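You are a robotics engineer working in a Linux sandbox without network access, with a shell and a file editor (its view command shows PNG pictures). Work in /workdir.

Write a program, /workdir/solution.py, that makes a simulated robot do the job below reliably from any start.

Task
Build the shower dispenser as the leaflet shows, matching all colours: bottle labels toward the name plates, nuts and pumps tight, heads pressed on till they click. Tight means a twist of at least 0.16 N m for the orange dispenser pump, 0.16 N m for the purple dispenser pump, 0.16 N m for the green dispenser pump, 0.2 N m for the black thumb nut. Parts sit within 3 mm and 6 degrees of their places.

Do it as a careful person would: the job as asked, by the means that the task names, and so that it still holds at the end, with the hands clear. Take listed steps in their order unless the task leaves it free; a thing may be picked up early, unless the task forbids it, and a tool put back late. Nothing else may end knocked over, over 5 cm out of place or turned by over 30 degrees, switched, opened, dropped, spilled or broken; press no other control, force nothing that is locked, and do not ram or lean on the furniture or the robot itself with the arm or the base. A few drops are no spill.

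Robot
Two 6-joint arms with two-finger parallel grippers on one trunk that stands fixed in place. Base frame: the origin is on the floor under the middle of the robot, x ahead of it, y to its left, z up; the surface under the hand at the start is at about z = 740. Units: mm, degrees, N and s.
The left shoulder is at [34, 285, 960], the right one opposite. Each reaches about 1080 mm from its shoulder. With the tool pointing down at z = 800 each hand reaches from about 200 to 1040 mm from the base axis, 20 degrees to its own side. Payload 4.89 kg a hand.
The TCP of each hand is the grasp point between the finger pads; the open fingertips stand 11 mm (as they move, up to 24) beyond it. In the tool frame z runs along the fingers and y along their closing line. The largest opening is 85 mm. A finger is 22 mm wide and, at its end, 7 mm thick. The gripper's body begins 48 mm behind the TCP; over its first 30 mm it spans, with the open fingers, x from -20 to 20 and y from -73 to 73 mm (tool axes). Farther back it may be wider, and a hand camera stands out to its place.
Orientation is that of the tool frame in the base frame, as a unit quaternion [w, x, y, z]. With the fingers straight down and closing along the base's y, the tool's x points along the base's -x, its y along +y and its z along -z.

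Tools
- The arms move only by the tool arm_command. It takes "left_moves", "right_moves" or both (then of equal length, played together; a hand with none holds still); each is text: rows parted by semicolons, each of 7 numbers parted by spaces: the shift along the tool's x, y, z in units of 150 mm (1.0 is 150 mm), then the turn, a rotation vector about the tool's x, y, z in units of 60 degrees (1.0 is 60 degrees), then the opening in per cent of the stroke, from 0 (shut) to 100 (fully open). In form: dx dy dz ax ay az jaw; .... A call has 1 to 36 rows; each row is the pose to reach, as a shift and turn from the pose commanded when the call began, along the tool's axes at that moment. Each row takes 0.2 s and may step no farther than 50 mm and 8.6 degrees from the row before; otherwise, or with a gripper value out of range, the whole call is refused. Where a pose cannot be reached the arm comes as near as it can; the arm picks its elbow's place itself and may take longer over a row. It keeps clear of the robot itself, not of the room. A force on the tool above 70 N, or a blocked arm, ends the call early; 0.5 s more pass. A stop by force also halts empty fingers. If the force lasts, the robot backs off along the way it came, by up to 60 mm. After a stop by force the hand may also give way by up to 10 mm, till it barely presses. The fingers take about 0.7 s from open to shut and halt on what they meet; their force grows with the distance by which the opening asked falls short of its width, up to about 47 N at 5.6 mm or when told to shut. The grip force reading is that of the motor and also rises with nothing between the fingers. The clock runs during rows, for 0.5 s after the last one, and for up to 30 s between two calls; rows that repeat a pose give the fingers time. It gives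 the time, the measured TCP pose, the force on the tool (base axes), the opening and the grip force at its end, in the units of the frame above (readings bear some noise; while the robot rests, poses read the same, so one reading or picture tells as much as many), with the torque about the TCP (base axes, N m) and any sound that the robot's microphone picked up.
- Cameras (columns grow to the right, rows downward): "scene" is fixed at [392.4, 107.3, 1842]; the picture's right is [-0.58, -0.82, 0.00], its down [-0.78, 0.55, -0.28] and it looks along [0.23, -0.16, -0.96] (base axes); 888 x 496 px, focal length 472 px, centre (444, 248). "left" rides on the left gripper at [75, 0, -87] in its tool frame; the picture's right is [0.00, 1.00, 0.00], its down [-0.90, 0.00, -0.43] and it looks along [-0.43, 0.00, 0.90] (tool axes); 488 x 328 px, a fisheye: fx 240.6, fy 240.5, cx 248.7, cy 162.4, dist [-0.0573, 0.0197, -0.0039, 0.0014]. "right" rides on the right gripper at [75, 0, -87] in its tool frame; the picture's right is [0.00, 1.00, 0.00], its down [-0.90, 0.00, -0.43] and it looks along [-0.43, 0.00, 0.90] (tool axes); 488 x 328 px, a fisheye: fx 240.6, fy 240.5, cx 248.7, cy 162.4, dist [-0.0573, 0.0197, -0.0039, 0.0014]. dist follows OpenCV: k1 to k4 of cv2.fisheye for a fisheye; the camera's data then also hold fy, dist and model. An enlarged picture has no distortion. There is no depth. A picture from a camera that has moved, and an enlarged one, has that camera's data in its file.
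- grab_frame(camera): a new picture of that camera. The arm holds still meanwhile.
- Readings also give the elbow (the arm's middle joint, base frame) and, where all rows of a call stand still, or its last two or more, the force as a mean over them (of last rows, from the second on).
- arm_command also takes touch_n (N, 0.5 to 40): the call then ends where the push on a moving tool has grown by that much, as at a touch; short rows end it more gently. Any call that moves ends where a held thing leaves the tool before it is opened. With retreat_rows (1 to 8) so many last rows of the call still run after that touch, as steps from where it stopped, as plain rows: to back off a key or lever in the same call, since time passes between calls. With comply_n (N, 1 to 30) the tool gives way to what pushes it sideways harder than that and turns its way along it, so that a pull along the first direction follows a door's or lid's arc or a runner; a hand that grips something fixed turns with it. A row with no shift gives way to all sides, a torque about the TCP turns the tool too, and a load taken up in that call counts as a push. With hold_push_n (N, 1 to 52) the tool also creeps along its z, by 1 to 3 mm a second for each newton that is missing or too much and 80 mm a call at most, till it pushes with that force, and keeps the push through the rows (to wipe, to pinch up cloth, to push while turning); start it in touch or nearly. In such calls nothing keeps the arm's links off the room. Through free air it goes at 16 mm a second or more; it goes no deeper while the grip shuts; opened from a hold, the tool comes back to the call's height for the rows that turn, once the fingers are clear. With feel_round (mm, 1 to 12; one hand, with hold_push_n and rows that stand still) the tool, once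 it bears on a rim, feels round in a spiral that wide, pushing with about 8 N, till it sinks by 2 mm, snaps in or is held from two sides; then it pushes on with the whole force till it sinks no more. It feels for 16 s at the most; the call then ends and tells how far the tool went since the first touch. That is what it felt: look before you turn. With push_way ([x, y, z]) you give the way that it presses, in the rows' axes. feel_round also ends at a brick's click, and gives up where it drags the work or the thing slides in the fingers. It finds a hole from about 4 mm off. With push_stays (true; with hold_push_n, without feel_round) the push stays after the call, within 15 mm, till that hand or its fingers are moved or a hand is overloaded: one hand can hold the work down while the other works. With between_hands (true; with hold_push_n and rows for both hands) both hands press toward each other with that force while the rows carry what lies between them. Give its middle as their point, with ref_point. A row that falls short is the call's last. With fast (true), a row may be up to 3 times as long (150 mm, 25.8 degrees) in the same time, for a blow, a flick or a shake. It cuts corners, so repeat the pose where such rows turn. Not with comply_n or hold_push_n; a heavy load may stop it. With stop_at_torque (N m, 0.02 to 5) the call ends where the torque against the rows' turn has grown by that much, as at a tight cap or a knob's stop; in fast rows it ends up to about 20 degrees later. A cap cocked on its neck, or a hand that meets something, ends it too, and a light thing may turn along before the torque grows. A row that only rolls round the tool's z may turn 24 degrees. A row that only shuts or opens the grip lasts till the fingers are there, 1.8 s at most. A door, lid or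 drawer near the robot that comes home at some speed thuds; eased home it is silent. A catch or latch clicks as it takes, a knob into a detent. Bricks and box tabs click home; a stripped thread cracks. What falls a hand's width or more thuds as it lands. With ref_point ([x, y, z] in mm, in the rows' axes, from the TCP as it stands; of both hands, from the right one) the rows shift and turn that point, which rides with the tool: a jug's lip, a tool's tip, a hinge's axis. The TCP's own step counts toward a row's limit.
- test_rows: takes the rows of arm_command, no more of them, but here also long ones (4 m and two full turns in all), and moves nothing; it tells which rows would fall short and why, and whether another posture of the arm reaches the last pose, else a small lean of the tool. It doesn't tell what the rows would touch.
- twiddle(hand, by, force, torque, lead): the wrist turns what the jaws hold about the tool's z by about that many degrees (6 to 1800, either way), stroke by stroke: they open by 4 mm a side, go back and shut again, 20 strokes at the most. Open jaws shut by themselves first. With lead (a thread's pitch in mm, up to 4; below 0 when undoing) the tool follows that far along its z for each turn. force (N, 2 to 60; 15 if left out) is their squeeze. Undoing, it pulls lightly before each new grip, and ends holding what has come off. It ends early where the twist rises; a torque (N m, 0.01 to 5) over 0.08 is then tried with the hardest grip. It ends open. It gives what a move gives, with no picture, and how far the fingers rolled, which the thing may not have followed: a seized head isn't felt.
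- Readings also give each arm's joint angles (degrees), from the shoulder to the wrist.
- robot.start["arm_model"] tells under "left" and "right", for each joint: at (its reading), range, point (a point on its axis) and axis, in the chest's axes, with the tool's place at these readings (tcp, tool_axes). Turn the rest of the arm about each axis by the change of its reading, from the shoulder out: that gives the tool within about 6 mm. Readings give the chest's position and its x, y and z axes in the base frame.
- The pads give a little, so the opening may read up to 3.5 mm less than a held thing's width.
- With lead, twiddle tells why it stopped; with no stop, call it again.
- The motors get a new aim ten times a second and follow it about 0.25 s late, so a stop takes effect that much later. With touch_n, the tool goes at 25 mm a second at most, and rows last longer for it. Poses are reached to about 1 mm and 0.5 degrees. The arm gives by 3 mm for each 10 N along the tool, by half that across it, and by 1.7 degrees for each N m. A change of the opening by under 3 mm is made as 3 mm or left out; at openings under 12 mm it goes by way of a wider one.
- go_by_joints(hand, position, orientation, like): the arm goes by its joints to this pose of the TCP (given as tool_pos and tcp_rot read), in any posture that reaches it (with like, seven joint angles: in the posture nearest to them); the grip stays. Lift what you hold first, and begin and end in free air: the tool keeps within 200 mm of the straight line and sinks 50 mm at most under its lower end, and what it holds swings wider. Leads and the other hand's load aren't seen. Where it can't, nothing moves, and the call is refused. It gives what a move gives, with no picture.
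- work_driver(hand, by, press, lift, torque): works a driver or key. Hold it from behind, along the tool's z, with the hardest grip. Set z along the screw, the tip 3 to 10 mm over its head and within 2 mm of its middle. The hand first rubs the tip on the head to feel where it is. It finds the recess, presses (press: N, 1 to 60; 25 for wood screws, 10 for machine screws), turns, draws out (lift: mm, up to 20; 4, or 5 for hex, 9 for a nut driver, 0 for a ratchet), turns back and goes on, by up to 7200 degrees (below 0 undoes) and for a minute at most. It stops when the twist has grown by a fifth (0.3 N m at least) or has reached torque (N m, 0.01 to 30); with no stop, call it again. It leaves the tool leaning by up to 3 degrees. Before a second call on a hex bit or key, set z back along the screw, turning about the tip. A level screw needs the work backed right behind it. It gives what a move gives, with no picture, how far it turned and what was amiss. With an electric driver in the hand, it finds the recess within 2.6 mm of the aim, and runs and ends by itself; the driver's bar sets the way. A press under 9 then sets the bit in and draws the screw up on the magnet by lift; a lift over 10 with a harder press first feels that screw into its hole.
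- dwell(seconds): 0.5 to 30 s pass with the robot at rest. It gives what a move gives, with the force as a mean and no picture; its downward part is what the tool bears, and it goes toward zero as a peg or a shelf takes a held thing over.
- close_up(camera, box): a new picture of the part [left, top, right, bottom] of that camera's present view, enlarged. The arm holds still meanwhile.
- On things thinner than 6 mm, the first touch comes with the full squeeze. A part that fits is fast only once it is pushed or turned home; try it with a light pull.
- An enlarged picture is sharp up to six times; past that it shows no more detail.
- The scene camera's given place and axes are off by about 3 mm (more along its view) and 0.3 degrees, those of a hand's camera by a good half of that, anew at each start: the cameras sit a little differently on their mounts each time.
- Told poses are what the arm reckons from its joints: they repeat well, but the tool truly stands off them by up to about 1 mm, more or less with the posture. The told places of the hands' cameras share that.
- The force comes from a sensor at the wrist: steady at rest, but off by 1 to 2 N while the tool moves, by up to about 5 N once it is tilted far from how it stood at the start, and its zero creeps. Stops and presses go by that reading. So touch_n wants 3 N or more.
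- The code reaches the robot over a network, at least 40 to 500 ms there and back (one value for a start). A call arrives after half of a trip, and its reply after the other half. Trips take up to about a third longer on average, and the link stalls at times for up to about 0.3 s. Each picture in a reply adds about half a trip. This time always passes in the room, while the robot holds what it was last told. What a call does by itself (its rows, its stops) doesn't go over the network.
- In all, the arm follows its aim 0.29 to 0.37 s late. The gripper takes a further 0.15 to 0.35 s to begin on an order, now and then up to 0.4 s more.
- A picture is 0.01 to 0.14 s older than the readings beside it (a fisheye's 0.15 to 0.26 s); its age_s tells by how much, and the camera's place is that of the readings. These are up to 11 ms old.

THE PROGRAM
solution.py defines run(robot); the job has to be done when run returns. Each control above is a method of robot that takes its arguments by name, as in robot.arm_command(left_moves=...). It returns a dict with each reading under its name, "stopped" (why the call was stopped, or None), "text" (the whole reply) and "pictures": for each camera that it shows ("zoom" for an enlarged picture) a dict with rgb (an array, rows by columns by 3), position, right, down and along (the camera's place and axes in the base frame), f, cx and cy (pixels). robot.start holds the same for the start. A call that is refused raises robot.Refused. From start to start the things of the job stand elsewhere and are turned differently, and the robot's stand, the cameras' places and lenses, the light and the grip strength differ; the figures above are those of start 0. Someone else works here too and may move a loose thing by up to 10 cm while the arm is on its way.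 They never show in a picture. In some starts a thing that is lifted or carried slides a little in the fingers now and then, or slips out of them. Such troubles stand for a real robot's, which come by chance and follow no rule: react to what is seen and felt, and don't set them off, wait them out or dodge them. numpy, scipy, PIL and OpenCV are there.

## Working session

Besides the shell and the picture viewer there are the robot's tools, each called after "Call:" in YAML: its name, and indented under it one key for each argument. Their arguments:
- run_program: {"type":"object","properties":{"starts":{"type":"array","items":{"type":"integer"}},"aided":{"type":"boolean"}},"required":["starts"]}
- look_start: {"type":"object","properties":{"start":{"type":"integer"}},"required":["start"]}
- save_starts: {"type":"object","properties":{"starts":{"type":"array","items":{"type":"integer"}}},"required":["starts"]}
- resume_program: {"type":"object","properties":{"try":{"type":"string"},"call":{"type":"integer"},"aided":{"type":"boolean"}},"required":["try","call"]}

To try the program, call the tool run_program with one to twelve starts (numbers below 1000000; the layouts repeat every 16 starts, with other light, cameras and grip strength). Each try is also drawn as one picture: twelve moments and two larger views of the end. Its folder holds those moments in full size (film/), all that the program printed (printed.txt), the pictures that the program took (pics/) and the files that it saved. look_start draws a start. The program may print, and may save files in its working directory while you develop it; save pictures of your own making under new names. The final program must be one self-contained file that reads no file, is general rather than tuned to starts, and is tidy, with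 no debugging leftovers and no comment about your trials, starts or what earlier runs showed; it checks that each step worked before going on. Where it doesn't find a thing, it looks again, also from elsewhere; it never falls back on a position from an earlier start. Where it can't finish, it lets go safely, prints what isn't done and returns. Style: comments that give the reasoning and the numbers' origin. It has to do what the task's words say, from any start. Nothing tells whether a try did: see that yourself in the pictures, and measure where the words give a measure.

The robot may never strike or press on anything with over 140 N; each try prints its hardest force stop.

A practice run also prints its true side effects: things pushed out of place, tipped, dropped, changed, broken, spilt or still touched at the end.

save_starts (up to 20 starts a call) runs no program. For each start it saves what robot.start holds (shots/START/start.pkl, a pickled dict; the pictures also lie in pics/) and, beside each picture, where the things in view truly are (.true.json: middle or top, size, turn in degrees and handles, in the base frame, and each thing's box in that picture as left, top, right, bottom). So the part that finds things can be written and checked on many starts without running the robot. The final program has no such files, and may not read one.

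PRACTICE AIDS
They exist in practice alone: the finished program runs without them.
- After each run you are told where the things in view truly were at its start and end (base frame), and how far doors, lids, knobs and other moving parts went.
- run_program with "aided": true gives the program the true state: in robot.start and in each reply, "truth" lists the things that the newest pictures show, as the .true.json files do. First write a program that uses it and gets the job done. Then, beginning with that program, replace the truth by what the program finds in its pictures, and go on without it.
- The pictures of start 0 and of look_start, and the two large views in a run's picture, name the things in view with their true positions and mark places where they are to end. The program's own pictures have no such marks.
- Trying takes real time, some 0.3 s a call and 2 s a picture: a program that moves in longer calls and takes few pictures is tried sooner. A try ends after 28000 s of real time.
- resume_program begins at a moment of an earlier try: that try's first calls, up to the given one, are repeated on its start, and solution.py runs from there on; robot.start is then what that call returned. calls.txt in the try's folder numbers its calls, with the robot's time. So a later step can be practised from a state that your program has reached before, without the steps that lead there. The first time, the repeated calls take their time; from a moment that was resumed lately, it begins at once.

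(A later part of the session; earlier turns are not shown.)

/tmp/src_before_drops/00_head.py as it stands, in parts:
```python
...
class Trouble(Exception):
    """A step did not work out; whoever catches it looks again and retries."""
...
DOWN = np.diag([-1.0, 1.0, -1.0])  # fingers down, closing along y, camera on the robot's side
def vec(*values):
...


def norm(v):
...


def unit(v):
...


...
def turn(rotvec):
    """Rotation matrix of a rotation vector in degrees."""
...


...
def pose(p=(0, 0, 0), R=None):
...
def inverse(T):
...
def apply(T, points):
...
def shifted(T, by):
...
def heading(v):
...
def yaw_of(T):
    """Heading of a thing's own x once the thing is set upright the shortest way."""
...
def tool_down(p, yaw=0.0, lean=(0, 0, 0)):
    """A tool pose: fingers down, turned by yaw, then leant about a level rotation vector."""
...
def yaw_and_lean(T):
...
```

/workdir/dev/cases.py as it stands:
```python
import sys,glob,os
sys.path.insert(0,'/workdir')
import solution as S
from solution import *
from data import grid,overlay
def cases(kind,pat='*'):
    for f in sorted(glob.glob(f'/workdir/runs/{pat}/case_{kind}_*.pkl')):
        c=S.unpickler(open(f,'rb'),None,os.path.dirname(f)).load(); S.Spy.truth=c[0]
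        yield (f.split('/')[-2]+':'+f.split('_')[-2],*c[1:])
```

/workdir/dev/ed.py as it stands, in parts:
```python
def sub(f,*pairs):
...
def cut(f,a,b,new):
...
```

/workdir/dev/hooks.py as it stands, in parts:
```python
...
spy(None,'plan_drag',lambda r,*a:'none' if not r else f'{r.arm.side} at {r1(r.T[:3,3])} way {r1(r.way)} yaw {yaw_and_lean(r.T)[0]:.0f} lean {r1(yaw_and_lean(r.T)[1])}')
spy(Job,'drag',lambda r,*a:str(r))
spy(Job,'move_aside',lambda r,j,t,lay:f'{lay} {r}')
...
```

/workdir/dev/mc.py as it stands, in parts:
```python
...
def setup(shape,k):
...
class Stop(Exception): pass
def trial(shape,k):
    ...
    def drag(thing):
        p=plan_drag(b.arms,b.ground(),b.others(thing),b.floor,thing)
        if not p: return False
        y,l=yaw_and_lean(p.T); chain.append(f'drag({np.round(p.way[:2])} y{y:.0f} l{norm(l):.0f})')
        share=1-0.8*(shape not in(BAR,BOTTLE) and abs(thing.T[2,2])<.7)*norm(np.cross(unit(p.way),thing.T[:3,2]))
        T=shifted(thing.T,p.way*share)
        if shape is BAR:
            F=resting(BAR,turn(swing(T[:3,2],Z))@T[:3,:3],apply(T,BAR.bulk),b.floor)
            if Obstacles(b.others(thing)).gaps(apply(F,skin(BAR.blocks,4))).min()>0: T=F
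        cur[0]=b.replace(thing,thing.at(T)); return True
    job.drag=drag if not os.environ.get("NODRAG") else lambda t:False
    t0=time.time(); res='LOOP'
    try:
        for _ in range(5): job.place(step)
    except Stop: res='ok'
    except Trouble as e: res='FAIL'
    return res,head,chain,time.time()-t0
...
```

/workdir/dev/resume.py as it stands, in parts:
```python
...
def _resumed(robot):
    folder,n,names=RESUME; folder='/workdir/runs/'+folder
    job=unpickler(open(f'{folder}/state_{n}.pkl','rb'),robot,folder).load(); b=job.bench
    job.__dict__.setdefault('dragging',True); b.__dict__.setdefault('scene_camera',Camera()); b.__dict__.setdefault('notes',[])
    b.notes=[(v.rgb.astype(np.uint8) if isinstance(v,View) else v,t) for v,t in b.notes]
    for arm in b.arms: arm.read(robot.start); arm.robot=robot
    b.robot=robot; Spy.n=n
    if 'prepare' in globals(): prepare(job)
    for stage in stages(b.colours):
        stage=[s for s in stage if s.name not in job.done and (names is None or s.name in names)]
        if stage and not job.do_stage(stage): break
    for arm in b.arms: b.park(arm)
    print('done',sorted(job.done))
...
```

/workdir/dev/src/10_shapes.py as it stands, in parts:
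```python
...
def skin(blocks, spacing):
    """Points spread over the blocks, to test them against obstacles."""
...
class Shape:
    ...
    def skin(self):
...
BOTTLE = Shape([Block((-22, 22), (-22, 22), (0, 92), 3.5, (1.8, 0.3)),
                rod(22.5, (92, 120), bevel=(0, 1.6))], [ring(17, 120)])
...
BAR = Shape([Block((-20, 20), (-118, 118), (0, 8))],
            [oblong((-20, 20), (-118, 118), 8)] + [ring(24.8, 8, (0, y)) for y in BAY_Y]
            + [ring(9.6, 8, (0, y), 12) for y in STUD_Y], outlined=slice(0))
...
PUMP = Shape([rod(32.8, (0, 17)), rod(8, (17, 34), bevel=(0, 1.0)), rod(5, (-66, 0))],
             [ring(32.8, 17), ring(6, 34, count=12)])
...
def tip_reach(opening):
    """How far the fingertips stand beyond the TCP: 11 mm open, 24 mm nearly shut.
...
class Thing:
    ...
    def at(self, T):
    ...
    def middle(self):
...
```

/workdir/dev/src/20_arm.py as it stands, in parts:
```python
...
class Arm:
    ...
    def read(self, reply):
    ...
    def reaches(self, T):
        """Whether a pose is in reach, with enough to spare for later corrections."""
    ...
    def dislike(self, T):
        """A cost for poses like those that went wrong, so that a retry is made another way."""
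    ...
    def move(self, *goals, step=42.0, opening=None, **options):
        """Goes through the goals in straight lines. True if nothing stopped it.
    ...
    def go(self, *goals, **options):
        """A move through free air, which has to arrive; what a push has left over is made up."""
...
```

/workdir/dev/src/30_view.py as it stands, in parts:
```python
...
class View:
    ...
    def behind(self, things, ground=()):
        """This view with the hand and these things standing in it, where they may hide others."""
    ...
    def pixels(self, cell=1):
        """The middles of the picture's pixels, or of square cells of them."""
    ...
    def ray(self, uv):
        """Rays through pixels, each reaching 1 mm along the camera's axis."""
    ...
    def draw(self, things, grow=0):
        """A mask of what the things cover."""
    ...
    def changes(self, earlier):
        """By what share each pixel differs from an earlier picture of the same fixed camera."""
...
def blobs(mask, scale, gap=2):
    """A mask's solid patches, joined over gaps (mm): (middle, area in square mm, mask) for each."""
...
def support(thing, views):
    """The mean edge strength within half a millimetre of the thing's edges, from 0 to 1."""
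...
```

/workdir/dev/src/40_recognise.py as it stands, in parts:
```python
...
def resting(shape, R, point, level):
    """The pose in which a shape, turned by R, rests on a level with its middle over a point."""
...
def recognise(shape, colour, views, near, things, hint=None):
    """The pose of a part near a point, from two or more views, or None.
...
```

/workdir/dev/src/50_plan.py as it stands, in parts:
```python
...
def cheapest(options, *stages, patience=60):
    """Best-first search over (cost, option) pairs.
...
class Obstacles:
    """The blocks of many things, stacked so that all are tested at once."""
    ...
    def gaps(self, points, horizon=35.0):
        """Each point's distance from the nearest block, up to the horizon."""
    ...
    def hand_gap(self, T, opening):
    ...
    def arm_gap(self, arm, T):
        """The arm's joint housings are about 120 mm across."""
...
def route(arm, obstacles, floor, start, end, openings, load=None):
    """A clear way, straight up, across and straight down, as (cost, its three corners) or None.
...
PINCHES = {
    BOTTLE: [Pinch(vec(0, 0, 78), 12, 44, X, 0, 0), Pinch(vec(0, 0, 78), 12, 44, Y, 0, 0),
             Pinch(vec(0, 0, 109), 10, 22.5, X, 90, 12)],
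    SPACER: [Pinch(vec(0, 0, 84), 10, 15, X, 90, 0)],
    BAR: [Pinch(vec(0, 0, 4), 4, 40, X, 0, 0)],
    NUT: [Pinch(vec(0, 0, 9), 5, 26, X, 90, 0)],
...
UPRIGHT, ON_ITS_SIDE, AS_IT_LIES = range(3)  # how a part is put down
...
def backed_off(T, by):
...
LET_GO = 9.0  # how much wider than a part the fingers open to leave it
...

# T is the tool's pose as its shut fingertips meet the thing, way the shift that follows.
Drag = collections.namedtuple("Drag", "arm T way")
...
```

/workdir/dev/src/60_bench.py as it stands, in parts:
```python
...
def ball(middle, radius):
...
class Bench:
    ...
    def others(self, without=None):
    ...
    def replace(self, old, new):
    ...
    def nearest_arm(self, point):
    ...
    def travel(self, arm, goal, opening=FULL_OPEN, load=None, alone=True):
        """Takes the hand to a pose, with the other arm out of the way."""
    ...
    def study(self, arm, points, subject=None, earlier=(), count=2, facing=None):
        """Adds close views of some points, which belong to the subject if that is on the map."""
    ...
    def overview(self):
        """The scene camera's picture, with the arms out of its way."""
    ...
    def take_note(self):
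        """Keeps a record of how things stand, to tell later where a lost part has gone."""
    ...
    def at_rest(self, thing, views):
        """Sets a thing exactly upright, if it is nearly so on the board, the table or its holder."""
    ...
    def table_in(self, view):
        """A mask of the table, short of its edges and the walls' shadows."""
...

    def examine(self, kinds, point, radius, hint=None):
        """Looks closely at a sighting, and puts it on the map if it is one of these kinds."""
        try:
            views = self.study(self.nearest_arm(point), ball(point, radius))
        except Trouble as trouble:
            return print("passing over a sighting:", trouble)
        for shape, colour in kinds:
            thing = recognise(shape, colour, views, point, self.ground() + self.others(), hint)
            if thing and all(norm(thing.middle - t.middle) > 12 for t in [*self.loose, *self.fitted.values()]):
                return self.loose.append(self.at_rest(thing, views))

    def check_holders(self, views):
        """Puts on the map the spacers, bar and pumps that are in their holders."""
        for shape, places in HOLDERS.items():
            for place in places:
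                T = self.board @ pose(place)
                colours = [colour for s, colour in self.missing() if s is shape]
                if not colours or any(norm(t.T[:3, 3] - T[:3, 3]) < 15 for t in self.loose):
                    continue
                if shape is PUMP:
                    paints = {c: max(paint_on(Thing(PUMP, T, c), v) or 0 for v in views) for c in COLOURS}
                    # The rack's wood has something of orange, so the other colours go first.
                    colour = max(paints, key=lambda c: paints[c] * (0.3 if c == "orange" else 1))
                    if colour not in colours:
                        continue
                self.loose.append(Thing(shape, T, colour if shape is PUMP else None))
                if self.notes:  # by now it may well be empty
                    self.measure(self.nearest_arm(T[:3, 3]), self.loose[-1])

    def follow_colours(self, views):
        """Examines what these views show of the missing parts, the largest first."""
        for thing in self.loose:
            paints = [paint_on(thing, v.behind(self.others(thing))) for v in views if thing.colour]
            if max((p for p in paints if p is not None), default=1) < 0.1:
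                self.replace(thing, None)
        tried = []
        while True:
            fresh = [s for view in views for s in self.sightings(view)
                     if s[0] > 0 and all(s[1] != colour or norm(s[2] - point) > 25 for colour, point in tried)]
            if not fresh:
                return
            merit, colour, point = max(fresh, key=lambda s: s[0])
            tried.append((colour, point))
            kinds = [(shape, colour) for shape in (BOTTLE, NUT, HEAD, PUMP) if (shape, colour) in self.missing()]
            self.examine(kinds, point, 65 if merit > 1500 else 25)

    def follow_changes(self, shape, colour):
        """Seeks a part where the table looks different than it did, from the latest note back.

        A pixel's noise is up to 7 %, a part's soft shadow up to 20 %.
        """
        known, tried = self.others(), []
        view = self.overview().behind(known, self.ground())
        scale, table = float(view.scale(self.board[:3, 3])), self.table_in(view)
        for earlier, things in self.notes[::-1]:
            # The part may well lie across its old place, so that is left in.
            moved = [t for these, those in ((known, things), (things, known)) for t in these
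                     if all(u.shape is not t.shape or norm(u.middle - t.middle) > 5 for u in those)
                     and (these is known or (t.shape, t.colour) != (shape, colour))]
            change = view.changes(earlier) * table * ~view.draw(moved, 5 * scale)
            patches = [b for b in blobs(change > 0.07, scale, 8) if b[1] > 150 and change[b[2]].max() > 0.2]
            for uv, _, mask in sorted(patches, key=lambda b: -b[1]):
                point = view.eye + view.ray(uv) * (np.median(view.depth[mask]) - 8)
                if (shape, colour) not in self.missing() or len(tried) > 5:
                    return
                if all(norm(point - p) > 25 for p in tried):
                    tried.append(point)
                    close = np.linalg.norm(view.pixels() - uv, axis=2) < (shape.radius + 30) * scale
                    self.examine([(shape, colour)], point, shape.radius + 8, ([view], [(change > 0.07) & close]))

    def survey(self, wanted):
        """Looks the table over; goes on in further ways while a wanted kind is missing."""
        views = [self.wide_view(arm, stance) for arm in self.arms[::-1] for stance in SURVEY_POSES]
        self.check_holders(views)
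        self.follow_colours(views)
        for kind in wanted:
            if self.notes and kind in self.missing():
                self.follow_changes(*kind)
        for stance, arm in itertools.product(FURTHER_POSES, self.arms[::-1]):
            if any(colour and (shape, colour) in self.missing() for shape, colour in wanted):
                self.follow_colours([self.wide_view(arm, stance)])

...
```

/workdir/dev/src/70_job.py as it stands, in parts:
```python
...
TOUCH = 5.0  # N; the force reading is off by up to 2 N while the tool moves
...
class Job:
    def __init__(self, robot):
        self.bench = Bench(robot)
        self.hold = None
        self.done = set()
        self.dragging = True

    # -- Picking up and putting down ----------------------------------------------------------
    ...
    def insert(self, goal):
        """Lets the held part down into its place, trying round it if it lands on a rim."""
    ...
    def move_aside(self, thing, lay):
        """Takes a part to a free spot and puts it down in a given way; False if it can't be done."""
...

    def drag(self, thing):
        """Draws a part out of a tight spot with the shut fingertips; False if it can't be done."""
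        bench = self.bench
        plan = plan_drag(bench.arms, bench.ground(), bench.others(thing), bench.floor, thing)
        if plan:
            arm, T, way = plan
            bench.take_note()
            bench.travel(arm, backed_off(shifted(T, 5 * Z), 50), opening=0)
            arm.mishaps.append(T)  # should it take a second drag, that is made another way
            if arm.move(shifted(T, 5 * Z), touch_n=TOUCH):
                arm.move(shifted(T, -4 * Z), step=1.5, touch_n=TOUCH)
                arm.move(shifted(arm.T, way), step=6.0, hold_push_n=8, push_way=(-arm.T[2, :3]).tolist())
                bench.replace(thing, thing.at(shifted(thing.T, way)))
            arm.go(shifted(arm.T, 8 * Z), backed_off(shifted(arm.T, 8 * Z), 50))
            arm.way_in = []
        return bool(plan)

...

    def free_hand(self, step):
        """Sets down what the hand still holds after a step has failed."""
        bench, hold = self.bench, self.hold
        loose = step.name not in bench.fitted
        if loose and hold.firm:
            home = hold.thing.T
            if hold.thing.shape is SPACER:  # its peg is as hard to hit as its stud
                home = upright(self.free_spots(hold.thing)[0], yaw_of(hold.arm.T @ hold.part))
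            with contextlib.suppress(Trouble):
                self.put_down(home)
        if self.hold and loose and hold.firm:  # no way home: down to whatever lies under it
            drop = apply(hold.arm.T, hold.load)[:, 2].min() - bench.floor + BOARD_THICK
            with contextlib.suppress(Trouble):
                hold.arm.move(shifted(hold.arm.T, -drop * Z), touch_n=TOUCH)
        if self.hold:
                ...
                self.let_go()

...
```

```bash
cd /workdir/runs; for d in 009_* 010_* 011_* 012_*; do [ -f $d/dev.txt ] && awk -v d=$d '/=====/{s=$4" "$5} /left the tool|not on the part|SLIP/{print d, $1, s, ":", substr($0,12,110)}' $d/dev.txt | grep -v "! put_down\|! rearrange\|! pick"; done | cut -c1-170
```

```text
011_start16 239 lock bar :    ! carry the right arm was stopped: stopped in row 4 (right hand): the held thing left the tool; the command
011_start16 299 left nut :    ! watch the fingers stand at 0.0 mm, not on the part
011_start21 141 green bottle :  watch w 44.0 SLIP (-0.2 4.5) (-1.3) sup 0.76 gre-bottle (779.9 -49.8 955.5) yaw 179.9 tilt 1.2 | err (-0.1 -0
011_start25 444 purple head :  watch w 20.8 SLIP (0.8 0.0) (0.2) sup 0.72 pur-head (622.7 -40.0 957.8) yaw 179.5 tilt 0.4 | err (-0.3 -0.0 0
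011_start26 127 purple bottle :    ! carry the left arm was stopped: stopped in row 15 (left hand): the held thing left the tool; the commande
011_start26 148 green bottle :    ! carry the left arm was stopped: stopped in row 22 (left hand): the held thing left the tool; the commande
011_start26 184 green bottle :    ! carry the left arm was stopped: stopped in row 4 (left hand): the held thing left the tool; the commanded
011_start26 200 purple bottle :  watch w 21.6 SLIP (1.0 0.8) (2.1) sup 0.71 pur-bottle (628.4 250.1 958.1) yaw -90.0 tilt 2.4 | err (0.4 0.1 1
011_start26 334 left spacer :  watch w 14.0 SLIP (3.2 -8.1) (-3.4) sup 0.82 -spacer (778.5 70.5 955.1) yaw -60.0 tilt 3.6 | err (-1.5 4.5 8.
011_start26 350 left spacer :  watch w 14.0 SLIP (-0.4 0.2) (-0.8) sup 0.82 -spacer (780.3 67.4 869.7) yaw -59.8 tilt 0.7 | err (-0.7 4.4 8.
011_start30 85 orange bottle :  watch w 44.0 SLIP (-0.2 3.3) (-1.4) sup 0.72 ora-bottle (628.4 18.9 954.9) yaw 180.0 tilt 1.5 | err (-0.6 0.9
011_start30 134 green bottle :    ! carry the left arm was stopped: stopped in row 7 (left hand): the held thing left the tool; the commanded
011_start30 362 orange pump :  watch w 32.8 SLIP (-0.2 -1.9) (0.5) sup 0.70 ora-pump (628.3 18.4 951.1) yaw 29.9 tilt 0.7 | err (-0.7 0.4 0.
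011_start31 168 right spacer :    ! carry the left arm was stopped: stopped in row 5 (left hand): the held thing left the tool; the commanded
012_start32 174 purple bottle :    ! carry the left arm did not arrive: stopped in row 20 (left hand): the held thing left the tool; the comma
012_start32 314 left spacer :    ! carry dropped on purpose; left the tool
012_start32 396 lock bar :    ! carry dropped on purpose; left the tool
012_start32 460 left nut :    ! carry dropped on purpose; left the tool
012_start32 495 right nut :    ! carry dropped on purpose; left the tool
012_start32 524 left nut :  watch w 24.0 SLIP (-1.3 -0.1) (2.1) sup 0.51 bla-nut (526.1 120.7 904.5) yaw 150.2 tilt 2.0 | err (0.1 -0.3 -
012_start32 623 right nut :  watch w 24.4 SLIP (-0.0 0.0) (0.0) sup 0.60 bla-nut (677.5 -190.2 880.3) yaw 150.0 tilt 0.3 | err (-1.5 -1.2 
012_start32 627 right nut :  watch w 24.4 SLIP (-0.0 0.0) (0.0) sup 0.59 bla-nut (677.4 -191.9 880.3) yaw 150.5 tilt 0.2 | err (-1.6 -0.9 
012_start32 681 purple pump :    ! carry dropped on purpose; left the tool
012_start32 716 green pump :    ! carry dropped on purpose; left the tool
012_start32 831 orange head :  watch w 20.8 SLIP (-0.3 -0.9) (-0.0) sup 0.59 ora-head (673.8 -30.4 916.5) yaw -179.4 tilt 0.2 | err (0.8 0.6
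012_start32 837 orange head :  watch w 20.8 SLIP (-0.0 -0.0) (-0.1) sup 0.60 ora-head (672.5 -31.2 911.9) yaw -177.2 tilt 0.2 | err (0.5 0.8
012_start32 982 green head :    ! carry dropped on purpose; left the tool
012_start33 216 right spacer :    ! carry dropped on purpose; left the tool
012_start33 247 left spacer :    ! carry dropped on purpose; left the tool
012_start33 331 lock bar :    ! carry dropped on purpose; left the tool
012_start34 156 purple bottle :    ! carry dropped on purpose; left the tool
012_start34 329 right spacer :    ! carry dropped on purpose; left the tool
012_start34 364 left spacer :    ! carry dropped on purpose; left the tool
012_start34 460 lock bar :    ! carry dropped on purpose; left the tool
012_start35 154 purple bottle :    ! carry dropped on purpose; left the tool
012_start35 260 right spacer :    ! carry dropped on purpose; left the tool
012_start35 291 left spacer :    ! carry dropped on purpose; left the tool
012_start35 401 left nut :    ! carry dropped on purpose; left the tool
012_start35 519 purple pump :    ! carry dropped on purpose; left the tool
012_start35 729 green head :    ! carry dropped on purpose; left the tool
012_start37 156 purple bottle :    ! carry dropped on purpose; left the tool
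012_start37 260 right spacer :    ! carry dropped on purpose; left the tool
012_start37 295 left spacer :    ! carry dropped on purpose; left the tool
012_start37 375 right spacer :  watch w 14.1 SLIP (-0.0 0.0) (-0.0) sup 0.76 -spacer (778.8 -91.8 921.8) yaw -30.4 tilt 0.1 | err (2.8 1.2 -0
012_start37 380 right spacer :  watch w 13.7 SLIP (-0.0 0.0) (-0.0) sup 0.75 -spacer (776.6 -92.4 808.2) yaw -30.4 tilt 0.1 | err (3.6 0.6 0.
012_start37 384 right spacer :  watch w 14.1 SLIP (-0.0 0.0) (0.0) sup 0.75 -spacer (777.1 -93.3 808.2) yaw -30.1 tilt 0.3 | err (3.1 1.7 0.2
012_start37 388 right spacer :  watch w 14.1 SLIP (-0.0 0.0) (-0.0) sup 0.73 -spacer (777.9 -95.1 812.5) yaw -29.8 tilt 0.4 | err (3.9 0.9 -0
012_start37 392 right spacer :  watch w 14.1 SLIP (-0.0 0.0) (-0.0) sup 0.70 -spacer (778.5 -98.0 817.3) yaw -30.7 tilt 0.0 | err (3.5 1.0 0.
012_start37 397 right spacer :  watch w 14.1 SLIP (-0.0 0.0) (0.0) sup 0.69 -spacer (781.0 -96.4 810.0) yaw -29.9 tilt 0.4 | err (4.0 0.6 0.0
012_start37 401 right spacer :  watch w 14.1 SLIP (-0.0 0.0) (0.0) sup 0.75 -spacer (781.8 -95.2 811.0) yaw -30.1 tilt 0.3 | err (3.8 1.8 -0.
012_start37 403 right spacer :  watch w 14.1 SLIP (-10.5 13.6) (-12.9) sup 0.62 -spacer (633.7 223.6 947.4) yaw -30.1 tilt 12.8 | err (11.7 4
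012_start37 424 left spacer :  watch w 14.1 SLIP (0.1 -0.1) (-7.3) sup 0.84 -spacer (776.8 107.7 966.9) yaw 89.9 tilt 7.4 | err (-0.2 -0.3 0
012_start37 548 right nut :    ! carry dropped on purpose; left the tool
012_start37 668 green pump :    ! carry dropped on purpose; left the tool
012_start38 230 green bottle :  watch w 43.9 SLIP (1.8 23.6) (1.4) sup 0.76 gre-bottle (678.7 -98.4 935.5) yaw 179.6 tilt 1.3 | err (-0.3 0.6
012_start38 282 left spacer :    ! carry dropped on purpose; left the tool
012_start38 347 lock bar :    ! carry dropped on purpose; left the tool
012_start38 404 left nut :    ! carry dropped on purpose; left the tool
012_start38 437 right nut :    ! carry dropped on purpose; left the tool
012_start38 522 left nut :  watch w 24.0 SLIP (-2.0 -1.1) (-9.5) sup 0.65 bla-nut (679.9 63.4 906.7) yaw -90.5 tilt 9.6 | err (0.9 -0.6 -
012_start38 631 orange head :    ! carry dropped on purpose; left the tool
012_start38 664 purple head :  watch w 20.8 SLIP (0.7 0.3) (0.7) sup 0.73 pur-head (672.8 -40.3 958.3) yaw -178.3 tilt 0.9 | err (-0.2 0.7 0
012_start38 872 purple head :  watch w 20.8 SLIP (0.2 0.2) (0.2) sup 0.74 pur-head (673.3 -38.5 958.2) yaw 167.4 tilt 1.6 | err (0.3 0.5 0.2
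012_start38 1078 purple head :  watch w 20.8 SLIP (0.0 0.0) (0.1) sup 0.74 pur-head (675.4 -37.2 957.8) yaw 172.7 tilt 0.7 | err (0.4 0.8 -0.
012_start40 188 purple bottle :  watch w 44.1 SLIP (-1.0 3.7) (-0.6) sup 0.70 pur-bottle (628.4 111.3 817.8) yaw -180.0 tilt 0.9 | err (0.4 1.
012_start40 240 right spacer :    ! carry dropped on purpose; left the tool
012_start41 153 purple bottle :    ! carry the left arm did not arrive: stopped in row 19 (left hand): the held thing left the tool; the comma
012_start41 186 green bottle :    ! carry dropped on purpose; left the tool
012_start41 317 right spacer :    ! carry dropped on purpose; left the tool
012_start41 352 left spacer :    ! carry dropped on purpose; left the tool
012_start41 466 left nut :    ! carry dropped on purpose; left the tool
012_start41 568 orange pump :    ! carry dropped on purpose; left the tool
012_start41 681 orange head :    ! carry dropped on purpose; left the tool
012_start41 708 purple head :    ! carry dropped on purpose; left the tool
012_start42 148 purple bottle :  watch w 44.0 SLIP (-1.0 6.1) (-0.0) sup 0.70 pur-bottle (779.4 -40.1 950.9) yaw 179.8 tilt 0.3 | err (-0.6 0.
012_start42 172 green bottle :    ! carry dropped on purpose; left the tool
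012_start42 270 right spacer :    ! carry dropped on purpose; left the tool
012_start42 301 left spacer :    ! carry the left arm did not arrive: stopped in row 13 (left hand): the held thing left the tool; the comma
012_start42 389 lock bar :    ! carry dropped on purpose; left the tool
012_start42 422 lock bar :    ! carry the right arm did not arrive: stopped in row 6 (right hand): the held thing left the tool; the comm
012_start42 538 orange pump :    ! carry dropped on purpose; left the tool
012_start42 573 purple pump :    ! carry dropped on purpose; left the tool
012_start44 123 orange bottle :    ! carry dropped on purpose; left the tool
012_start44 236 right spacer :    ! carry dropped on purpose; left the tool
012_start44 287 right spacer :    ! carry dropped on purpose; left the tool
012_start45 266 left spacer :    ! carry dropped on purpose; left the tool
012_start46 258 left spacer :    ! carry dropped on purpose; left the tool
012_start46 396 lock bar :    ! carry dropped on purpose; left the tool
012_start46 455 left nut :    ! carry dropped on purpose; left the tool
012_start46 487 right nut :    ! carry dropped on purpose; left the tool
012_start46 635 green pump :    ! carry dropped on purpose; left the tool
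```

```bash
cd /workdir/runs; grep -h "recognise -\(spacer\|bar\)" 01[2-7]*/dev.txt 022*/dev.txt | awk '{print}' | sed 's/.*recognise //' | cut -c1-130 | sort | awk '{print}' | head -70; cat /workdir/dev/t_metal.py
```

```text
-bar (579.2 -41.7 758.6) yaw -0.2 tilt 16.7 | err (0.2 0.3 -0.4) dyaw -0.2 ttilt 163 sup 0.79 cpu 8.8
-bar (598.3 7.9 752.6) yaw 180.0 tilt 0.0 | err (-0.7 0.9 -0.4) dyaw -0.0 ttilt 180 sup 0.78 cpu 9.9
-bar (598.5 7.6 752.6) yaw -0.0 tilt 0.0 | err (-0.5 1.6 -0.4) dyaw -0.0 ttilt 180 sup 0.78 cpu 10.8
-bar (598.5 7.7 752.6) yaw -0.1 tilt 0.0 | err (-0.5 1.7 -0.4) dyaw -0.1 ttilt 180 sup 0.79 cpu 10.6
-bar (598.5 8.1 752.6) yaw -0.0 tilt 0.0 | err (-0.5 1.1 -0.4) dyaw -0.0 ttilt 180 sup 0.79 cpu 10.5
-bar (614.3 15.1 752.6) yaw -178.8 tilt 0.0 | err (-0.7 1.1 -0.4) dyaw 0.2 ttilt 180 sup 0.79 cpu 10.1
-bar (617.4 17.0 757.7) yaw 179.9 tilt 15.0 | err (-0.6 1.0 0.7) dyaw -0.1 ttilt 168 sup 0.75 cpu 9.5
-bar (617.4 17.1 756.8) yaw -0.1 tilt 11.5 | err (-0.6 1.1 -0.2) dyaw -0.1 ttilt 168 sup 0.77 cpu 9.2
-bar (617.5 17.3 757.7) yaw 179.9 tilt 15.0 | err (-0.5 1.3 0.7) dyaw -0.1 ttilt 168 sup 0.76 cpu 8.9
-bar (617.6 75.0 757.7) yaw 179.8 tilt 15.0 | err (-0.4 59.0 0.7) dyaw -0.2 ttilt 168 sup 0.54 cpu 10.3
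-bar (618.2 17.1 757.3) yaw 179.4 tilt 12.8 | err (-0.8 1.1 0.3) dyaw 0.4 ttilt 168 sup 0.77 cpu 9.2
-bar (618.3 17.4 757.7) yaw 179.3 tilt 15.0 | err (-0.7 1.4 0.7) dyaw 0.3 ttilt 168 sup 0.75 cpu 9.9
-bar (629.8 -0.7 759.0) yaw 0.8 tilt 13.0 | err (1.8 -0.7 1.0) dyaw 1.8 ttilt 164 sup 0.56 cpu 10.5
-bar (641.1 40.2 775.0) yaw 1.7 tilt 75.0 | err (23.1 24.2 18.0) dyaw 1.7 ttilt 168 sup 0.58 cpu 10.0
-bar (649.4 31.2 784.0) yaw 173.7 tilt 78.6 | err (30.4 15.2 27.0) dyaw -5.3 ttilt 168 sup 0.49 cpu 10.1
-bar (670.3 -38.6 748.7) yaw 0.1 tilt 0.8 | err (1.3 2.4 -117.3) dyaw 0.1 ttilt 53 sup 0.67 cpu 4.9
-bar (678.2 -40.8 754.1) yaw 5.7 tilt 3.7 | err (9.2 0.2 -111.9) dyaw 5.7 ttilt 53 sup 0.55 cpu 5.4
-bar (690.0 -40.4 754.2) yaw 0.4 tilt 6.5 | err (21.0 0.6 -111.8) dyaw 0.4 ttilt 53 sup 0.60 cpu 5.2
-spacer (549.6 180.4 756.4) yaw 50.3 tilt 90.0 | err (-2.4 -0.6 0.4) ttilt 90 sup 0.53 cpu 9.7
-spacer (556.5 201.2 756.4) yaw 90.3 tilt 90.0 | err (-5.5 2.2 0.4) ttilt 90 sup 0.55 cpu 10.0
-spacer (561.4 206.3 756.4) yaw 84.0 tilt 90.0 | err (-0.6 7.3 0.4) ttilt 90 sup 0.57 cpu 9.9
-spacer (562.0 182.9 806.2) yaw -4.5 tilt 1.4 | err (-11.0 -3.1 -1.8) ttilt 16 sup 0.53 cpu 2.7
-spacer (583.3 155.3 756.4) yaw 48.8 tilt 90.0 | err (-0.7 1.3 0.4) ttilt 90 sup 0.60 cpu 10.1
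-spacer (592.8 114.7 796.7) yaw -0.9 tilt 0.9 | err (-0.2 -0.3 0.7) ttilt 0 sup 0.64 cpu 2.5
-spacer (594.3 115.1 797.0) yaw -36.9 tilt 1.3 | err (0.3 2.1 1.0) ttilt 0 sup 0.66 cpu 2.5
-spacer (598.4 97.5 756.4) yaw 30.6 tilt 90.0 | err (-1.6 1.5 0.4) ttilt 90 sup 0.58 cpu 10.0
-spacer (610.7 220.6 754.7) yaw -5.7 tilt 92.2 | err (3.7 15.6 -18.3) ttilt 69 sup 0.70
-spacer (610.8 213.2 748.5) yaw 0.2 tilt 86.8 | err (3.8 8.2 -24.5) ttilt 69 sup 0.71
-spacer (636.9 238.5 751.2) yaw 59.9 tilt 89.4 | err (-0.1 1.5 -4.8) ttilt 90 sup 0.72 cpu 2.6
-spacer (646.0 151.8 751.3) yaw 89.1 tilt 89.6 | err (0.0 -0.2 -4.7) ttilt 90 sup 0.63 cpu 2.5
-spacer (647.0 230.3 762.2) yaw 10.0 tilt 96.9 | err (-0.0 -2.7 6.2) ttilt 90 sup 0.60 cpu 2.2
-spacer (665.3 -89.0 799.8) yaw 29.6 tilt 162.4 | err (81.3 -243.0 43.8) ttilt 90 sup 0.51 cpu 10.3
-spacer (665.6 -81.2 774.0) yaw 85.9 tilt 102.6 | err (81.6 -235.2 18.0) ttilt 90 sup 0.57 cpu 10.2
-spacer (669.1 245.2 749.9) yaw 0.0 tilt 89.8 | err (1.1 2.2 -6.1) ttilt 90 sup 0.69 cpu 2.4
-spacer (687.2 221.3 756.3) yaw 146.0 tilt 89.6 | err (0.2 -0.7 0.3) ttilt 90 sup 0.70 cpu 2.1
-spacer (689.3 58.6 753.4) yaw 7.9 tilt 94.2 | err (13.3 1.6 -17.6) ttilt 72 sup 0.64 cpu 2.3
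-spacer (703.9 56.4 801.6) yaw 135.7 tilt 160.0 | err (141.9 -142.6 45.6) ttilt 90 sup 0.53 cpu 10.6
-spacer (743.1 185.0 796.9) yaw 3.0 tilt 0.1 | err (0.1 -0.0 0.9) ttilt 0 sup 0.67 cpu 2.8
-spacer (760.1 121.4 796.9) yaw 0.3 tilt 0.4 | err (0.1 0.4 0.9) ttilt 0 sup 0.69 cpu 2.3
-spacer (766.3 164.2 756.7) yaw 62.3 tilt 89.6 | err (1.3 1.2 -4.3) ttilt 96 sup 0.64 cpu 2.8
import sys,time; sys.path.insert(0,'/workdir/dev')
from cases import *
def state(tag):
    d,n=tag.split(':'); d='/workdir/runs/'+d
    k=max(int(f.split('_')[-1][:-4]) for f in glob.glob(d+'/state_*.pkl') if int(f.split('_')[-1][:-4])<=int(n))
    return S.unpickler(open(f'{d}/state_{k}.pkl','rb'),None,d).load()
if __name__=='__main__':
  ims=[]; S.case=lambda *a:None; S.note=lambda *a:None; seen=set()
  for tag,s,c,v,n,l,r in cases('rec',sys.argv[1]):
    if c is None and (tag.split(':')[0],tuple(np.round(n[:2]/30))) not in seen:
        seen.add((tag.split(':')[0],tuple(np.round(n[:2]/30))))
        if isinstance(l[0],Thing): things=l
        else:
            b=state(tag).bench; others=[t for t in b.others() if not(t.shape is s and t in b.loose)]; things=b.ground()+others
            v=[x.behind(others,b.ground()) for x in v]
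        t0=time.time(); x=recognise_metal(s,v,n,things)
        tr=[(t['centre'],t['tilt']) for t in S.Spy.truth if S.shp(t['name']) is s and norm(n-t['centre'])<130]
        print(len(ims)//2 if x else '-',tag,S.r1(n),S.vs(x),x and round(support(x,v),2),x and round(Obstacles(things).gaps(apply(x.T,s.skin)).min(),1),'%.0fs'%(time.time()-t0),tr if not x else '',flush=True)
        if x: ims+=[overlay(y,[x]) for y in v[:2]]
  grid(ims[:30],6,0.55)
```

```bash
cd /workdir/dev; cat > /tmp/e.py <<'EOF'
from ed import *
cut('50_plan.py','# T is the tool\'s pose as its shut',None,'''# T is the tool's pose with its shut fingertips in the bar's hole, way the shift that follows.
Drag = collections.namedtuple("Drag", "arm T way")


def plan_drag(arms, ground, others, floor, bar):
    """How to hook the bar by its middle hole and draw it to where it can be gripped, or None."""
    room, everything, ground = Obstacles(others), Obstacles(ground + others), Obstacles(ground)
    points, flat = skin(BAR.blocks, 5), resting(BAR, turn(yaw_of(bar.T) * Z), bar.middle, floor)
    body, opening = apply(bar.T, points), PINCHES[BAR][0].width + LET_GO
    least = min(everything.gaps(body).min(), 0) - 1.5

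    def ways():
        for way in (turn(a * Z) @ flat[:3, 0] for a in range(0, 360, 15)):
            for length in range(5, 185, 5):
                end = shifted(flat, length * way)
                if everything.gaps(body + length * way).min() < least or ground.gaps(end[None, :3, 3])[0] > 1:
                    break
                lying = room.gaps(apply(end, points)).min()
                gripping = room.hand_gap(end @ tool_down((1 + tip_reach(opening)) * Z, 90), opening)
                if lying > 1 and gripping > 3:
                    yield 0.05 * length - min(lying, 5) - min(gripping, 15), length * way

    def stances(way):
        """Leant by 35 degrees and more, the fingertips' lower edge dips 5 mm into the hole."""
        for yaw, lean in itertools.product(range(0, 360, 30), (35, -35, 50, -50)):
            R = turn(yaw * Z) @ turn(lean * Y) @ DOWN
            T = bar.T @ pose(3 * Z - R @ (-11 * np.sign(R[2, 0]), 0, tip_reach(0)), R)
            yield 0.2 * norm(yaw_and_lean(T)[1]), Drag(None, T, way)

    def has_room(drag):
        sunk = drag.way + apply(flat, BAR.bulk) - bar.middle
        path = [shifted(drag.T, f * way) for f in (0, 0.25, 0.5, 0.75, 1) for way in (drag.way, sunk)]
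        path += [backed_off(T, back) for T in (path[0], path[-1]) for back in (25, 50)]
        if all(everything.hand_gap(T, 0) > 1.5 for T in path):
            for arm in arms:
                if all(arm.reaches(T) and everything.arm_gap(arm, T) > 12 for T in path):
                    yield norm(bar.middle - arm.shoulder) / 30 + arm.dislike(drag.T), drag._replace(arm=arm)

    def has_route(drag):
        ready = backed_off(drag.T, 50)
        if route(drag.arm, everything, floor, ready, ready, [0, 0]):
            yield 0, drag

    return cheapest(ways(), stances, has_room, has_route)


''')
cut('70_job.py','    def drag(self, thing):','    def free_hand','''    def drag(self, bar):
        """Draws the bar out of a tight spot by its middle hole; False if it can't be done."""
        bench = self.bench
        plan = plan_drag(bench.arms, bench.ground(), bench.others(bar), bench.floor, bar)
        if plan:
            arm, T, way = plan
            bench.take_note()
            bench.travel(arm, backed_off(T, 50), opening=0)
            arm.mishaps.append(T)  # should it take a second drag, that is made another way
            arm.move(T, touch_n=TOUCH)
            # The light push keeps the fingertips in the hole as a leaning bar sinks.
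            arm.move(shifted(arm.T, way), step=3.0, hold_push_n=4, push_way=(-arm.T[2, :3]).tolist())
            bench.replace(bar, bar.at(resting(BAR, turn(yaw_of(bar.T) * Z), bar.middle + way, bench.floor)))
            arm.go(backed_off(arm.T, 50))
            arm.way_in = []
        return bool(plan)

    def rearrange(self, thing):
        """Stands a part up at a free spot, or else does what comes nearest to that."""
        lays = {PUMP: (ON_ITS_SIDE,), BAR: (UPRIGHT,)}.get(thing.shape, (UPRIGHT, ON_ITS_SIDE))
        moved_aside = any(self.move_aside(thing, lay) for lay in (*lays, AS_IT_LIES))
        if not (moved_aside or (thing.shape is BAR and self.drag(thing))):
            raise Trouble("there is no room to take it")

''')
sub('70_job.py','''        self.dragging = True
''','')
cut('60_bench.py','    def examine(self','    def check_holders','''    def examine(self, kinds, point, radius, hint=None):
        """Looks closely at a sighting: (thing, its support) if it is a new part of these kinds."""
        try:
            views = self.study(self.nearest_arm(point), ball(point, radius))
        except Trouble as trouble:
            print("passing over a sighting:", trouble)
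            return None, 0.0
        for shape, colour in kinds:
            thing = recognise(shape, colour, views, point, self.ground() + self.others(), hint)
            if thing and all(norm(thing.middle - t.middle) > 12 for t in [*self.loose, *self.fitted.values()]):
                return self.at_rest(thing, views), support(thing, views)
        return None, 0.0

''')
sub('60_bench.py','''            self.examine(kinds, point, 65 if merit > 1500 else 25)
''','''            self.replace(None, self.examine(kinds, point, 65 if merit > 1500 else 25)[0])
''')
cut('60_bench.py','    def follow_changes(self','    def survey(self','''    def changes(self, shape, colour):
        """Where the table looks different than it did, from the latest note back: (point, hint).

        A pixel's noise is up to 7 %, a part's soft shadow up to 20 %.
        """
        known, told = self.others(), []
        view = self.overview().behind(known, self.ground())
        scale, table = float(view.scale(self.board[:3, 3])), self.table_in(view)
        for earlier, things in self.notes[::-1]:
            # The part may well lie across its old place, so that is left in.
            moved = [t for these, those in ((known, things), (things, known)) for t in these
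                     if all(u.shape is not t.shape or norm(u.middle - t.middle) > 5 for u in those)
                     and (these is known or (t.shape, t.colour) != (shape, colour))]
            change = view.changes(earlier) * table * ~view.draw(moved, 5 * scale)
            patches = [b for b in blobs(change > 0.07, scale, 8) if b[1] > 150 and change[b[2]].max() > 0.2]
            for uv, _, mask in sorted(patches, key=lambda b: -b[1]):
                point = view.eye + view.ray(uv) * (np.median(view.depth[mask]) - 8)
                if all(norm(point - p) > 25 for p in told):
                    told.append(point)
                    close = np.linalg.norm(view.pixels() - uv, axis=2) < (shape.radius + 30) * scale
                    yield point, ([view], [(change > 0.07) & close])

    def follow_changes(self, shape, colour):
        """Seeks a part where the table has changed.

        The bracket's edges can pass for bare metal, but with a support under 0.6.
        """
        best, most = None, 0.0
        for point, hint in itertools.islice(self.changes(shape, colour), 6):
            best, most = max((best, most), self.examine([(shape, colour)], point, shape.radius + 8, hint),
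                             key=lambda find: find[1])
            if most > (0 if colour else 0.62):
                break
        self.replace(None, best)

''')
sub('../mc.py','''        share=1-0.8*(shape not in(BAR,BOTTLE) and abs(thing.T[2,2])<.7)*norm(np.cross(unit(p.way),thing.T[:3,2]))
''','''        share=1
''')
sub('../resume.py',"job.__dict__.setdefault('dragging',True); ","")
EOF
PYTHONPATH=. python3 /tmp/e.py && ./build.sh && (OMP_NUM_THREADS=1 timeout 560 python3 mc.py BAR 0 30 > /tmp/mc1.txt 2>&1 &  OMP_NUM_THREADS=1 timeout 560 python3 mc.py BAR 30 60 > /tmp/mc2.txt 2>&1; wait); cat /tmp/mc1.txt /tmp/mc2.txt
```

```text
2298 ../solution.py
BAR FAIL  11 rel [ 0. -8. 28.] tilt 33 axis 86: 1s
BAR FAIL  13 rel [-3. -8. 18.] tilt 40 axis 96: 1s
BAR FAIL  18 rel [ 4. -0. 18.] tilt 40 axis 90: 2s
BAR FAIL  20 rel [-2.  5. 19.] tilt 24 axis 84: 1s
BAR FAIL  21 rel [-31.  25.  14.] tilt 8 axis 78: 1s
BAR FAIL  27 rel [-23.  -5.   4.] tilt 0 axis 87: 2s
BAR {'ok rough': 7, 'ok drag': 12, 'ok ': 5, 'FAIL ': 6}
BAR FAIL  52 rel [-10.  -1.  18.] tilt 40 axis 100: 2s
BAR FAIL  54 rel [  4. -12.  18.] tilt 40 axis 91: 1s
BAR FAIL  55 rel [-10.  12.  16.] tilt 40 axis 97: 1s
BAR FAIL  57 rel [ 1. 20. 22.] tilt 40 axis 93: 2s
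BAR FAIL  58 rel [ -2. -21.  18.] tilt 40 axis 87: 2s
BAR {'ok ': 9, 'ok drag': 13, 'ok rough': 3, 'FAIL ': 5}
```

```bash
cd /workdir/dev; cat > /tmp/t.py <<'EOF'
import sys; sys.path.insert(0,'/workdir/dev'); sys.argv=['x']
from mc import *
for k in (11,13,18,20,21,27,52,55,58):
    job,step,t=setup(BAR,k); b=job.bench; b.loose.append(t)
    cnt=collections.Counter(); old=S.cheapest
    def ch(options,*stages,**kw):
        options=list(options); cnt['ways']=len(options)
        def wrap_(i,st):
            def f(o):
                for x in st(o): cnt[st.__name__]+=1; yield x
            return f
        return old(options,*[wrap_(i,s) for i,s in enumerate(stages)],**kw)
    S.cheapest=ch
    p=plan_drag(b.arms,b.ground(),b.others(t),b.floor,t); S.cheapest=old
    print(k,dict(cnt),p and p.way.round(), np.round(apply(inverse(b.board),t.middle)), (inverse(b.board)@t.T)[:3,2].round(2), yaw_of(inverse(b.board)@t.T))
EOF
python3 /tmp/t.py
```

```text
11 {'ways': 0} None [ 0. -8. 28.] [-0.54 -0.07  0.84] -5.613373552444656
13 {'ways': 11, 'stances': 528} None [-3. -8. 18.] [-0.64 -0.07  0.77] 6.481602920066085
18 {'ways': 16, 'stances': 768} None [ 4. -0. 18.] [-0.64 -0.    0.77] 0.2940353458420008
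20 {'ways': 2, 'stances': 96} None [-2.  5. 19.] [-0.41 -0.02  0.91] -6.492690932934566
21 {'ways': 0} None [-31.  25.  14.] [ 0.14 -0.03  0.99] -11.999678765627298
27 {'ways': 0} None [-23.  -5.   4.] [0. 0. 1.] -2.5224113870483604
52 {'ways': 17, 'stances': 816} None [-10.  -1.  18.] [-0.63 -0.11  0.77] 9.989322498398606
55 {'ways': 6, 'stances': 288} None [-10.  12.  16.] [-0.64 -0.08  0.77] 6.704463513732053
58 {'ways': 13, 'stances': 624} None [ -2. -21.  18.] [-0.64  0.04  0.77] -3.333925322477971
```

```bash
cd /workdir/dev; cat > /tmp/e.py <<'EOF'
from ed import *
cut('50_plan.py','# T is the tool\'s pose with its shut',None,'''# T is the tool's pose with its shut fingertips behind a thing, way the shift that follows.
Shove = collections.namedtuple("Shove", "arm T way")


def plan_shove(arms, ground, others, floor, thing):
    """How shut fingertips can push a thing to where it has more room, or None.

    A long thing only keeps its course if it is pushed lengthwise.
    """
    room, everything, itself = Obstacles(others), Obstacles(ground + others), Obstacles([thing])
    body, axis = apply(thing.T, skin(thing.shape.blocks, 3)), thing.T[:3, 1 if thing.shape is BAR else 2]
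    headings = heading(axis) + np.arange(0, 360, 30 if thing.shape.radius < 30 else 180)
    tips = np.array([(x, y, tip_reach(0)) for x in (-11, 11) for y in (-8, 8)])

    def openness(shift):
        return room.gaps(vec(*thing.middle[:2], floor + 60)[None] + shift, 110.0)[0]

    def ways():
        for ahead in (turn(a * Z) @ X for a in headings):
            front = body[body @ ahead > (body @ ahead).max() - 25]
            for length in range(5, 165, 5):
                beyond = vec(*thing.middle[:2], floor - 30) + (length + 50) * ahead
                if room.gaps(front + length * ahead).min() < -1.5 or everything.gaps(beyond[None])[0] > 0:
                    break
                if length % 20 == 0 and openness(length * ahead) > openness(0) + 5:
                    yield 0.1 * length - openness(length * ahead), length * ahead

    def stances(way):
        ahead, beside = unit(way), unit(np.cross(Z, way))
        rear = body[body @ ahead < (body @ ahead).min() + 2].mean(0)
        for yaw, roll, trail in itertools.product((90, -90, 0, 180), (0, 15, -15, 35, -35, 55, -55), (0, 30, 55)):
            R = tool_down(rear, heading(way) + yaw, roll * ahead - trail * beside)[:3, :3]
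            low = tips[tips @ R[2] < (tips @ R[2]).min() + 0.5].mean(0)
            for spare in (12, 20):
                T = pose(rear - 2 * Z - spare * ahead - R @ low, R)
                yield 0.3 * (abs(roll) + trail + spare) + 8 * (yaw % 180 == 0), Shove(None, T, way + (spare - 8) * ahead)

    def has_room(shove):
        end = shifted(shove.T, shove.way)
        entry = [backed_off(shove.T, back) for back in (0, 15, 30, 50)]
        path = [*entry, *np.linspace(shove.T, end, 9), *(backed_off(end, back) for back in (25, 50))]
        if all(itself.hand_gap(T, 0) > 2 for T in entry) and all(everything.hand_gap(T, 0) > 1.5 for T in path):
            for arm in arms:
                if all(arm.reaches(T) and everything.arm_gap(arm, T) > 12 for T in path):
                    yield norm(thing.middle - arm.shoulder) / 30 + arm.dislike(shove.T), shove._replace(arm=arm)

    def has_route(shove):
        ready = [backed_off(T, 50) for T in (shove.T, shifted(shove.T, shove.way))]
        if all(route(shove.arm, everything, floor, T, T, [0, 0]) for T in ready):
            yield 0, shove

    return cheapest(ways(), stances, has_room, has_route)


''')
cut('70_job.py','    def drag(self, bar):','    def free_hand','''    def shove(self, thing):
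        """Pushes a part out of a tight spot with the shut fingertips; False if it can't be done."""
        bench = self.bench
        plan = plan_shove(bench.arms, bench.ground(), bench.others(thing), bench.floor, thing)
        if plan:
            arm, T, way = plan
            bench.take_note()
            bench.travel(arm, backed_off(T, 50), opening=0)
            arm.mishaps.append(T)  # should it take a second shove, that is made another way
            if arm.move(T, touch_n=TOUCH):
                arm.move(shifted(T, way), touch_n=2 * TOUCH)  # any part slides under half of that
                gone = max(norm((arm.T - T)[:3, 3]) - Obstacles([thing]).hand_gap(T, 0), 0)
                bench.replace(thing, thing.at(shifted(thing.T, gone * unit(way))))
            arm.go(backed_off(arm.T, 50))
            arm.way_in = []
        return bool(plan)

    def rearrange(self, thing):
        """Stands a part up at a free spot, or else does what comes nearest to that."""
        lays = {PUMP: (ON_ITS_SIDE,), BAR: (UPRIGHT,)}.get(thing.shape, (UPRIGHT, ON_ITS_SIDE))
        if not (any(self.move_aside(thing, lay) for lay in (*lays, AS_IT_LIES)) or self.shove(thing)):
            raise Trouble("there is no room to take it")

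''')
s=open('hooks.py').read().replace('plan_drag','plan_shove').replace("spy(Job,'drag'","spy(Job,'shove'"); open('hooks.py','w').write(s)
s=open('mc.py').read().replace('plan_drag','plan_shove').replace('job.drag=','job.shove=').replace("T=shifted(thing.T,p.way*share)","T=shifted(thing.T,p.way-6*unit(p.way))"); open('mc.py','w').write(s)
EOF
PYTHONPATH=. python3 /tmp/e.py && ./build.sh && (OMP_NUM_THREADS=1 timeout 560 python3 mc.py BAR 0 60 > /tmp/mc1.txt 2>&1 & (export OMP_NUM_THREADS=1; python3 mc.py SPACER 2,24; python3 mc.py NUT 50,57;  python3 mc.py PUMP 19,38,42,50,52,59; python3 mc.py HEAD 5,17,27,43,50,53) > /tmp/mc2.txt 2>&1; wait); cat /tmp/mc1.txt /tmp/mc2.txt
```

```text
2305 ../solution.py
BAR FAIL  10 rel [-67.   4.  15.] tilt 16 axis 92: 0s
BAR FAIL  12 rel [-16.  -2.   7.] tilt 8 axis 90: drag([  -1. -164.] y-0 l0) drag([ -0. -44.] y-0 l0) 1s
BAR FAIL  13 rel [-3. -8. 18.] tilt 40 axis 96: drag([-19. 163.] y-174 l55) drag([-3. 24.] y-174 l35) 2s
BAR FAIL  17 rel [-69. -19.  15.] tilt 36 axis 90: drag([-0. 32.] y-180 l0) 1s
BAR FAIL  18 rel [ 4. -0. 18.] tilt 40 axis 90: drag([   1. -164.] y-180 l55) drag([  0. -44.] y-180 l55) 2s
BAR FAIL  21 rel [-31.  25.  14.] tilt 8 axis 78: drag([-13. -63.] y-12 l0) 1s
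BAR FAIL  23 rel [-46.  12.  10.] tilt 16 axis 94: drag([-13. 163.] y4 l0) 1s
BAR FAIL  24 rel [-47.  -3.  10.] tilt 16 axis 87: drag([ -10. -164.] y-3 l0) drag([ -3. -44.] y-3 l0) 2s
BAR FAIL  28 rel [-53.  35.  11.] tilt 20 axis 93: drag([ -8. 144.] y3 l0) 2s
BAR FAIL  31 rel [-63. -15.  15.] tilt 36 axis 94: drag([-2. 32.] y4 l0) drag([-11. 164.] y-176 l15) 1s
BAR FAIL  35 rel [-6. 11.  8.] tilt 12 axis 90: drag([   0. -164.] y0 l35) drag([  0. -64.] y0 l35) 2s
BAR FAIL  39 rel [-10. -13.  14.] tilt 32 axis 95: drag([  15. -163.] y5 l35) drag([  2. -24.] y5 l35) 3s
BAR FAIL  45 rel [-12.  13.   9.] tilt 12 axis 94: drag([-11. 164.] y4 l35) 2s
BAR FAIL  49 rel [ -3. -23.  15.] tilt 36 axis 92: drag([ -5. 164.] y2 l35) drag([-1. 44.] y-178 l35) 2s
BAR FAIL  58 rel [ -2. -21.  18.] tilt 40 axis 87: drag([ -10. -164.] y177 l55) drag([ -1. -24.] y-3 l35) 1s
BAR {'ok rough': 10, 'ok drag': 16, 'ok ': 14, 'FAIL ': 1, 'FAIL drag drag': 9, 'FAIL drag': 5, 'ok drag rough': 2, 'ok drag up': 1, 'ok drag drag': 1, 'ok drag drag rough': 1}
SPACER FAIL   2 rel [-8. 37.  7.] tilt 90 axis -98: 5s
SPACER FAIL  24 rel [-64.  62.   7.] tilt 90 axis -96: 4s
SPACER {'FAIL ': 2}
NUT FAIL  50 rel [  85. -220.    8.] tilt 0 axis 0: 19s
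NUT FAIL  57 rel [  80. -132.    6.] tilt 180 axis 56: 10s
NUT {'FAIL ': 2}
PUMP FAIL  19 rel [ 109. -257.   16.] tilt 90 axis 147: 7s
PUMP FAIL  38 rel [ 131. -226.   17.] tilt 78 axis 14: 5s
PUMP FAIL  42 rel [ 110. -219.   17.] tilt 78 axis -133: 3s
PUMP FAIL  50 rel [  92. -158.   16.] tilt 90 axis -127: 4s
PUMP FAIL  52 rel [ 121. -253.   16.] tilt 90 axis 42: 3s
PUMP ok  59 rel [  89. -321.   16.] tilt 90 axis -24: drag([ 77. -34.] y156 l55) side(w33 l21) 9s
PUMP {'FAIL ': 5, 'ok drag side': 1}
HEAD FAIL   5 rel [ 149. -222.    9.] tilt 180 axis 141: 9s
HEAD FAIL  17 rel [ 103. -313.   10.] tilt 90 axis 6: 13s
HEAD FAIL  27 rel [ 115. -260.    9.] tilt 180 axis -76: 9s
HEAD FAIL  43 rel [ 108. -260.    9.] tilt 180 axis 81: 13s
HEAD FAIL  50 rel [  99. -278.   10.] tilt 0 axis 0: 15s
HEAD FAIL  53 rel [  91. -283.    9.] tilt 180 axis 29: 19s
HEAD {'FAIL ': 6}
```

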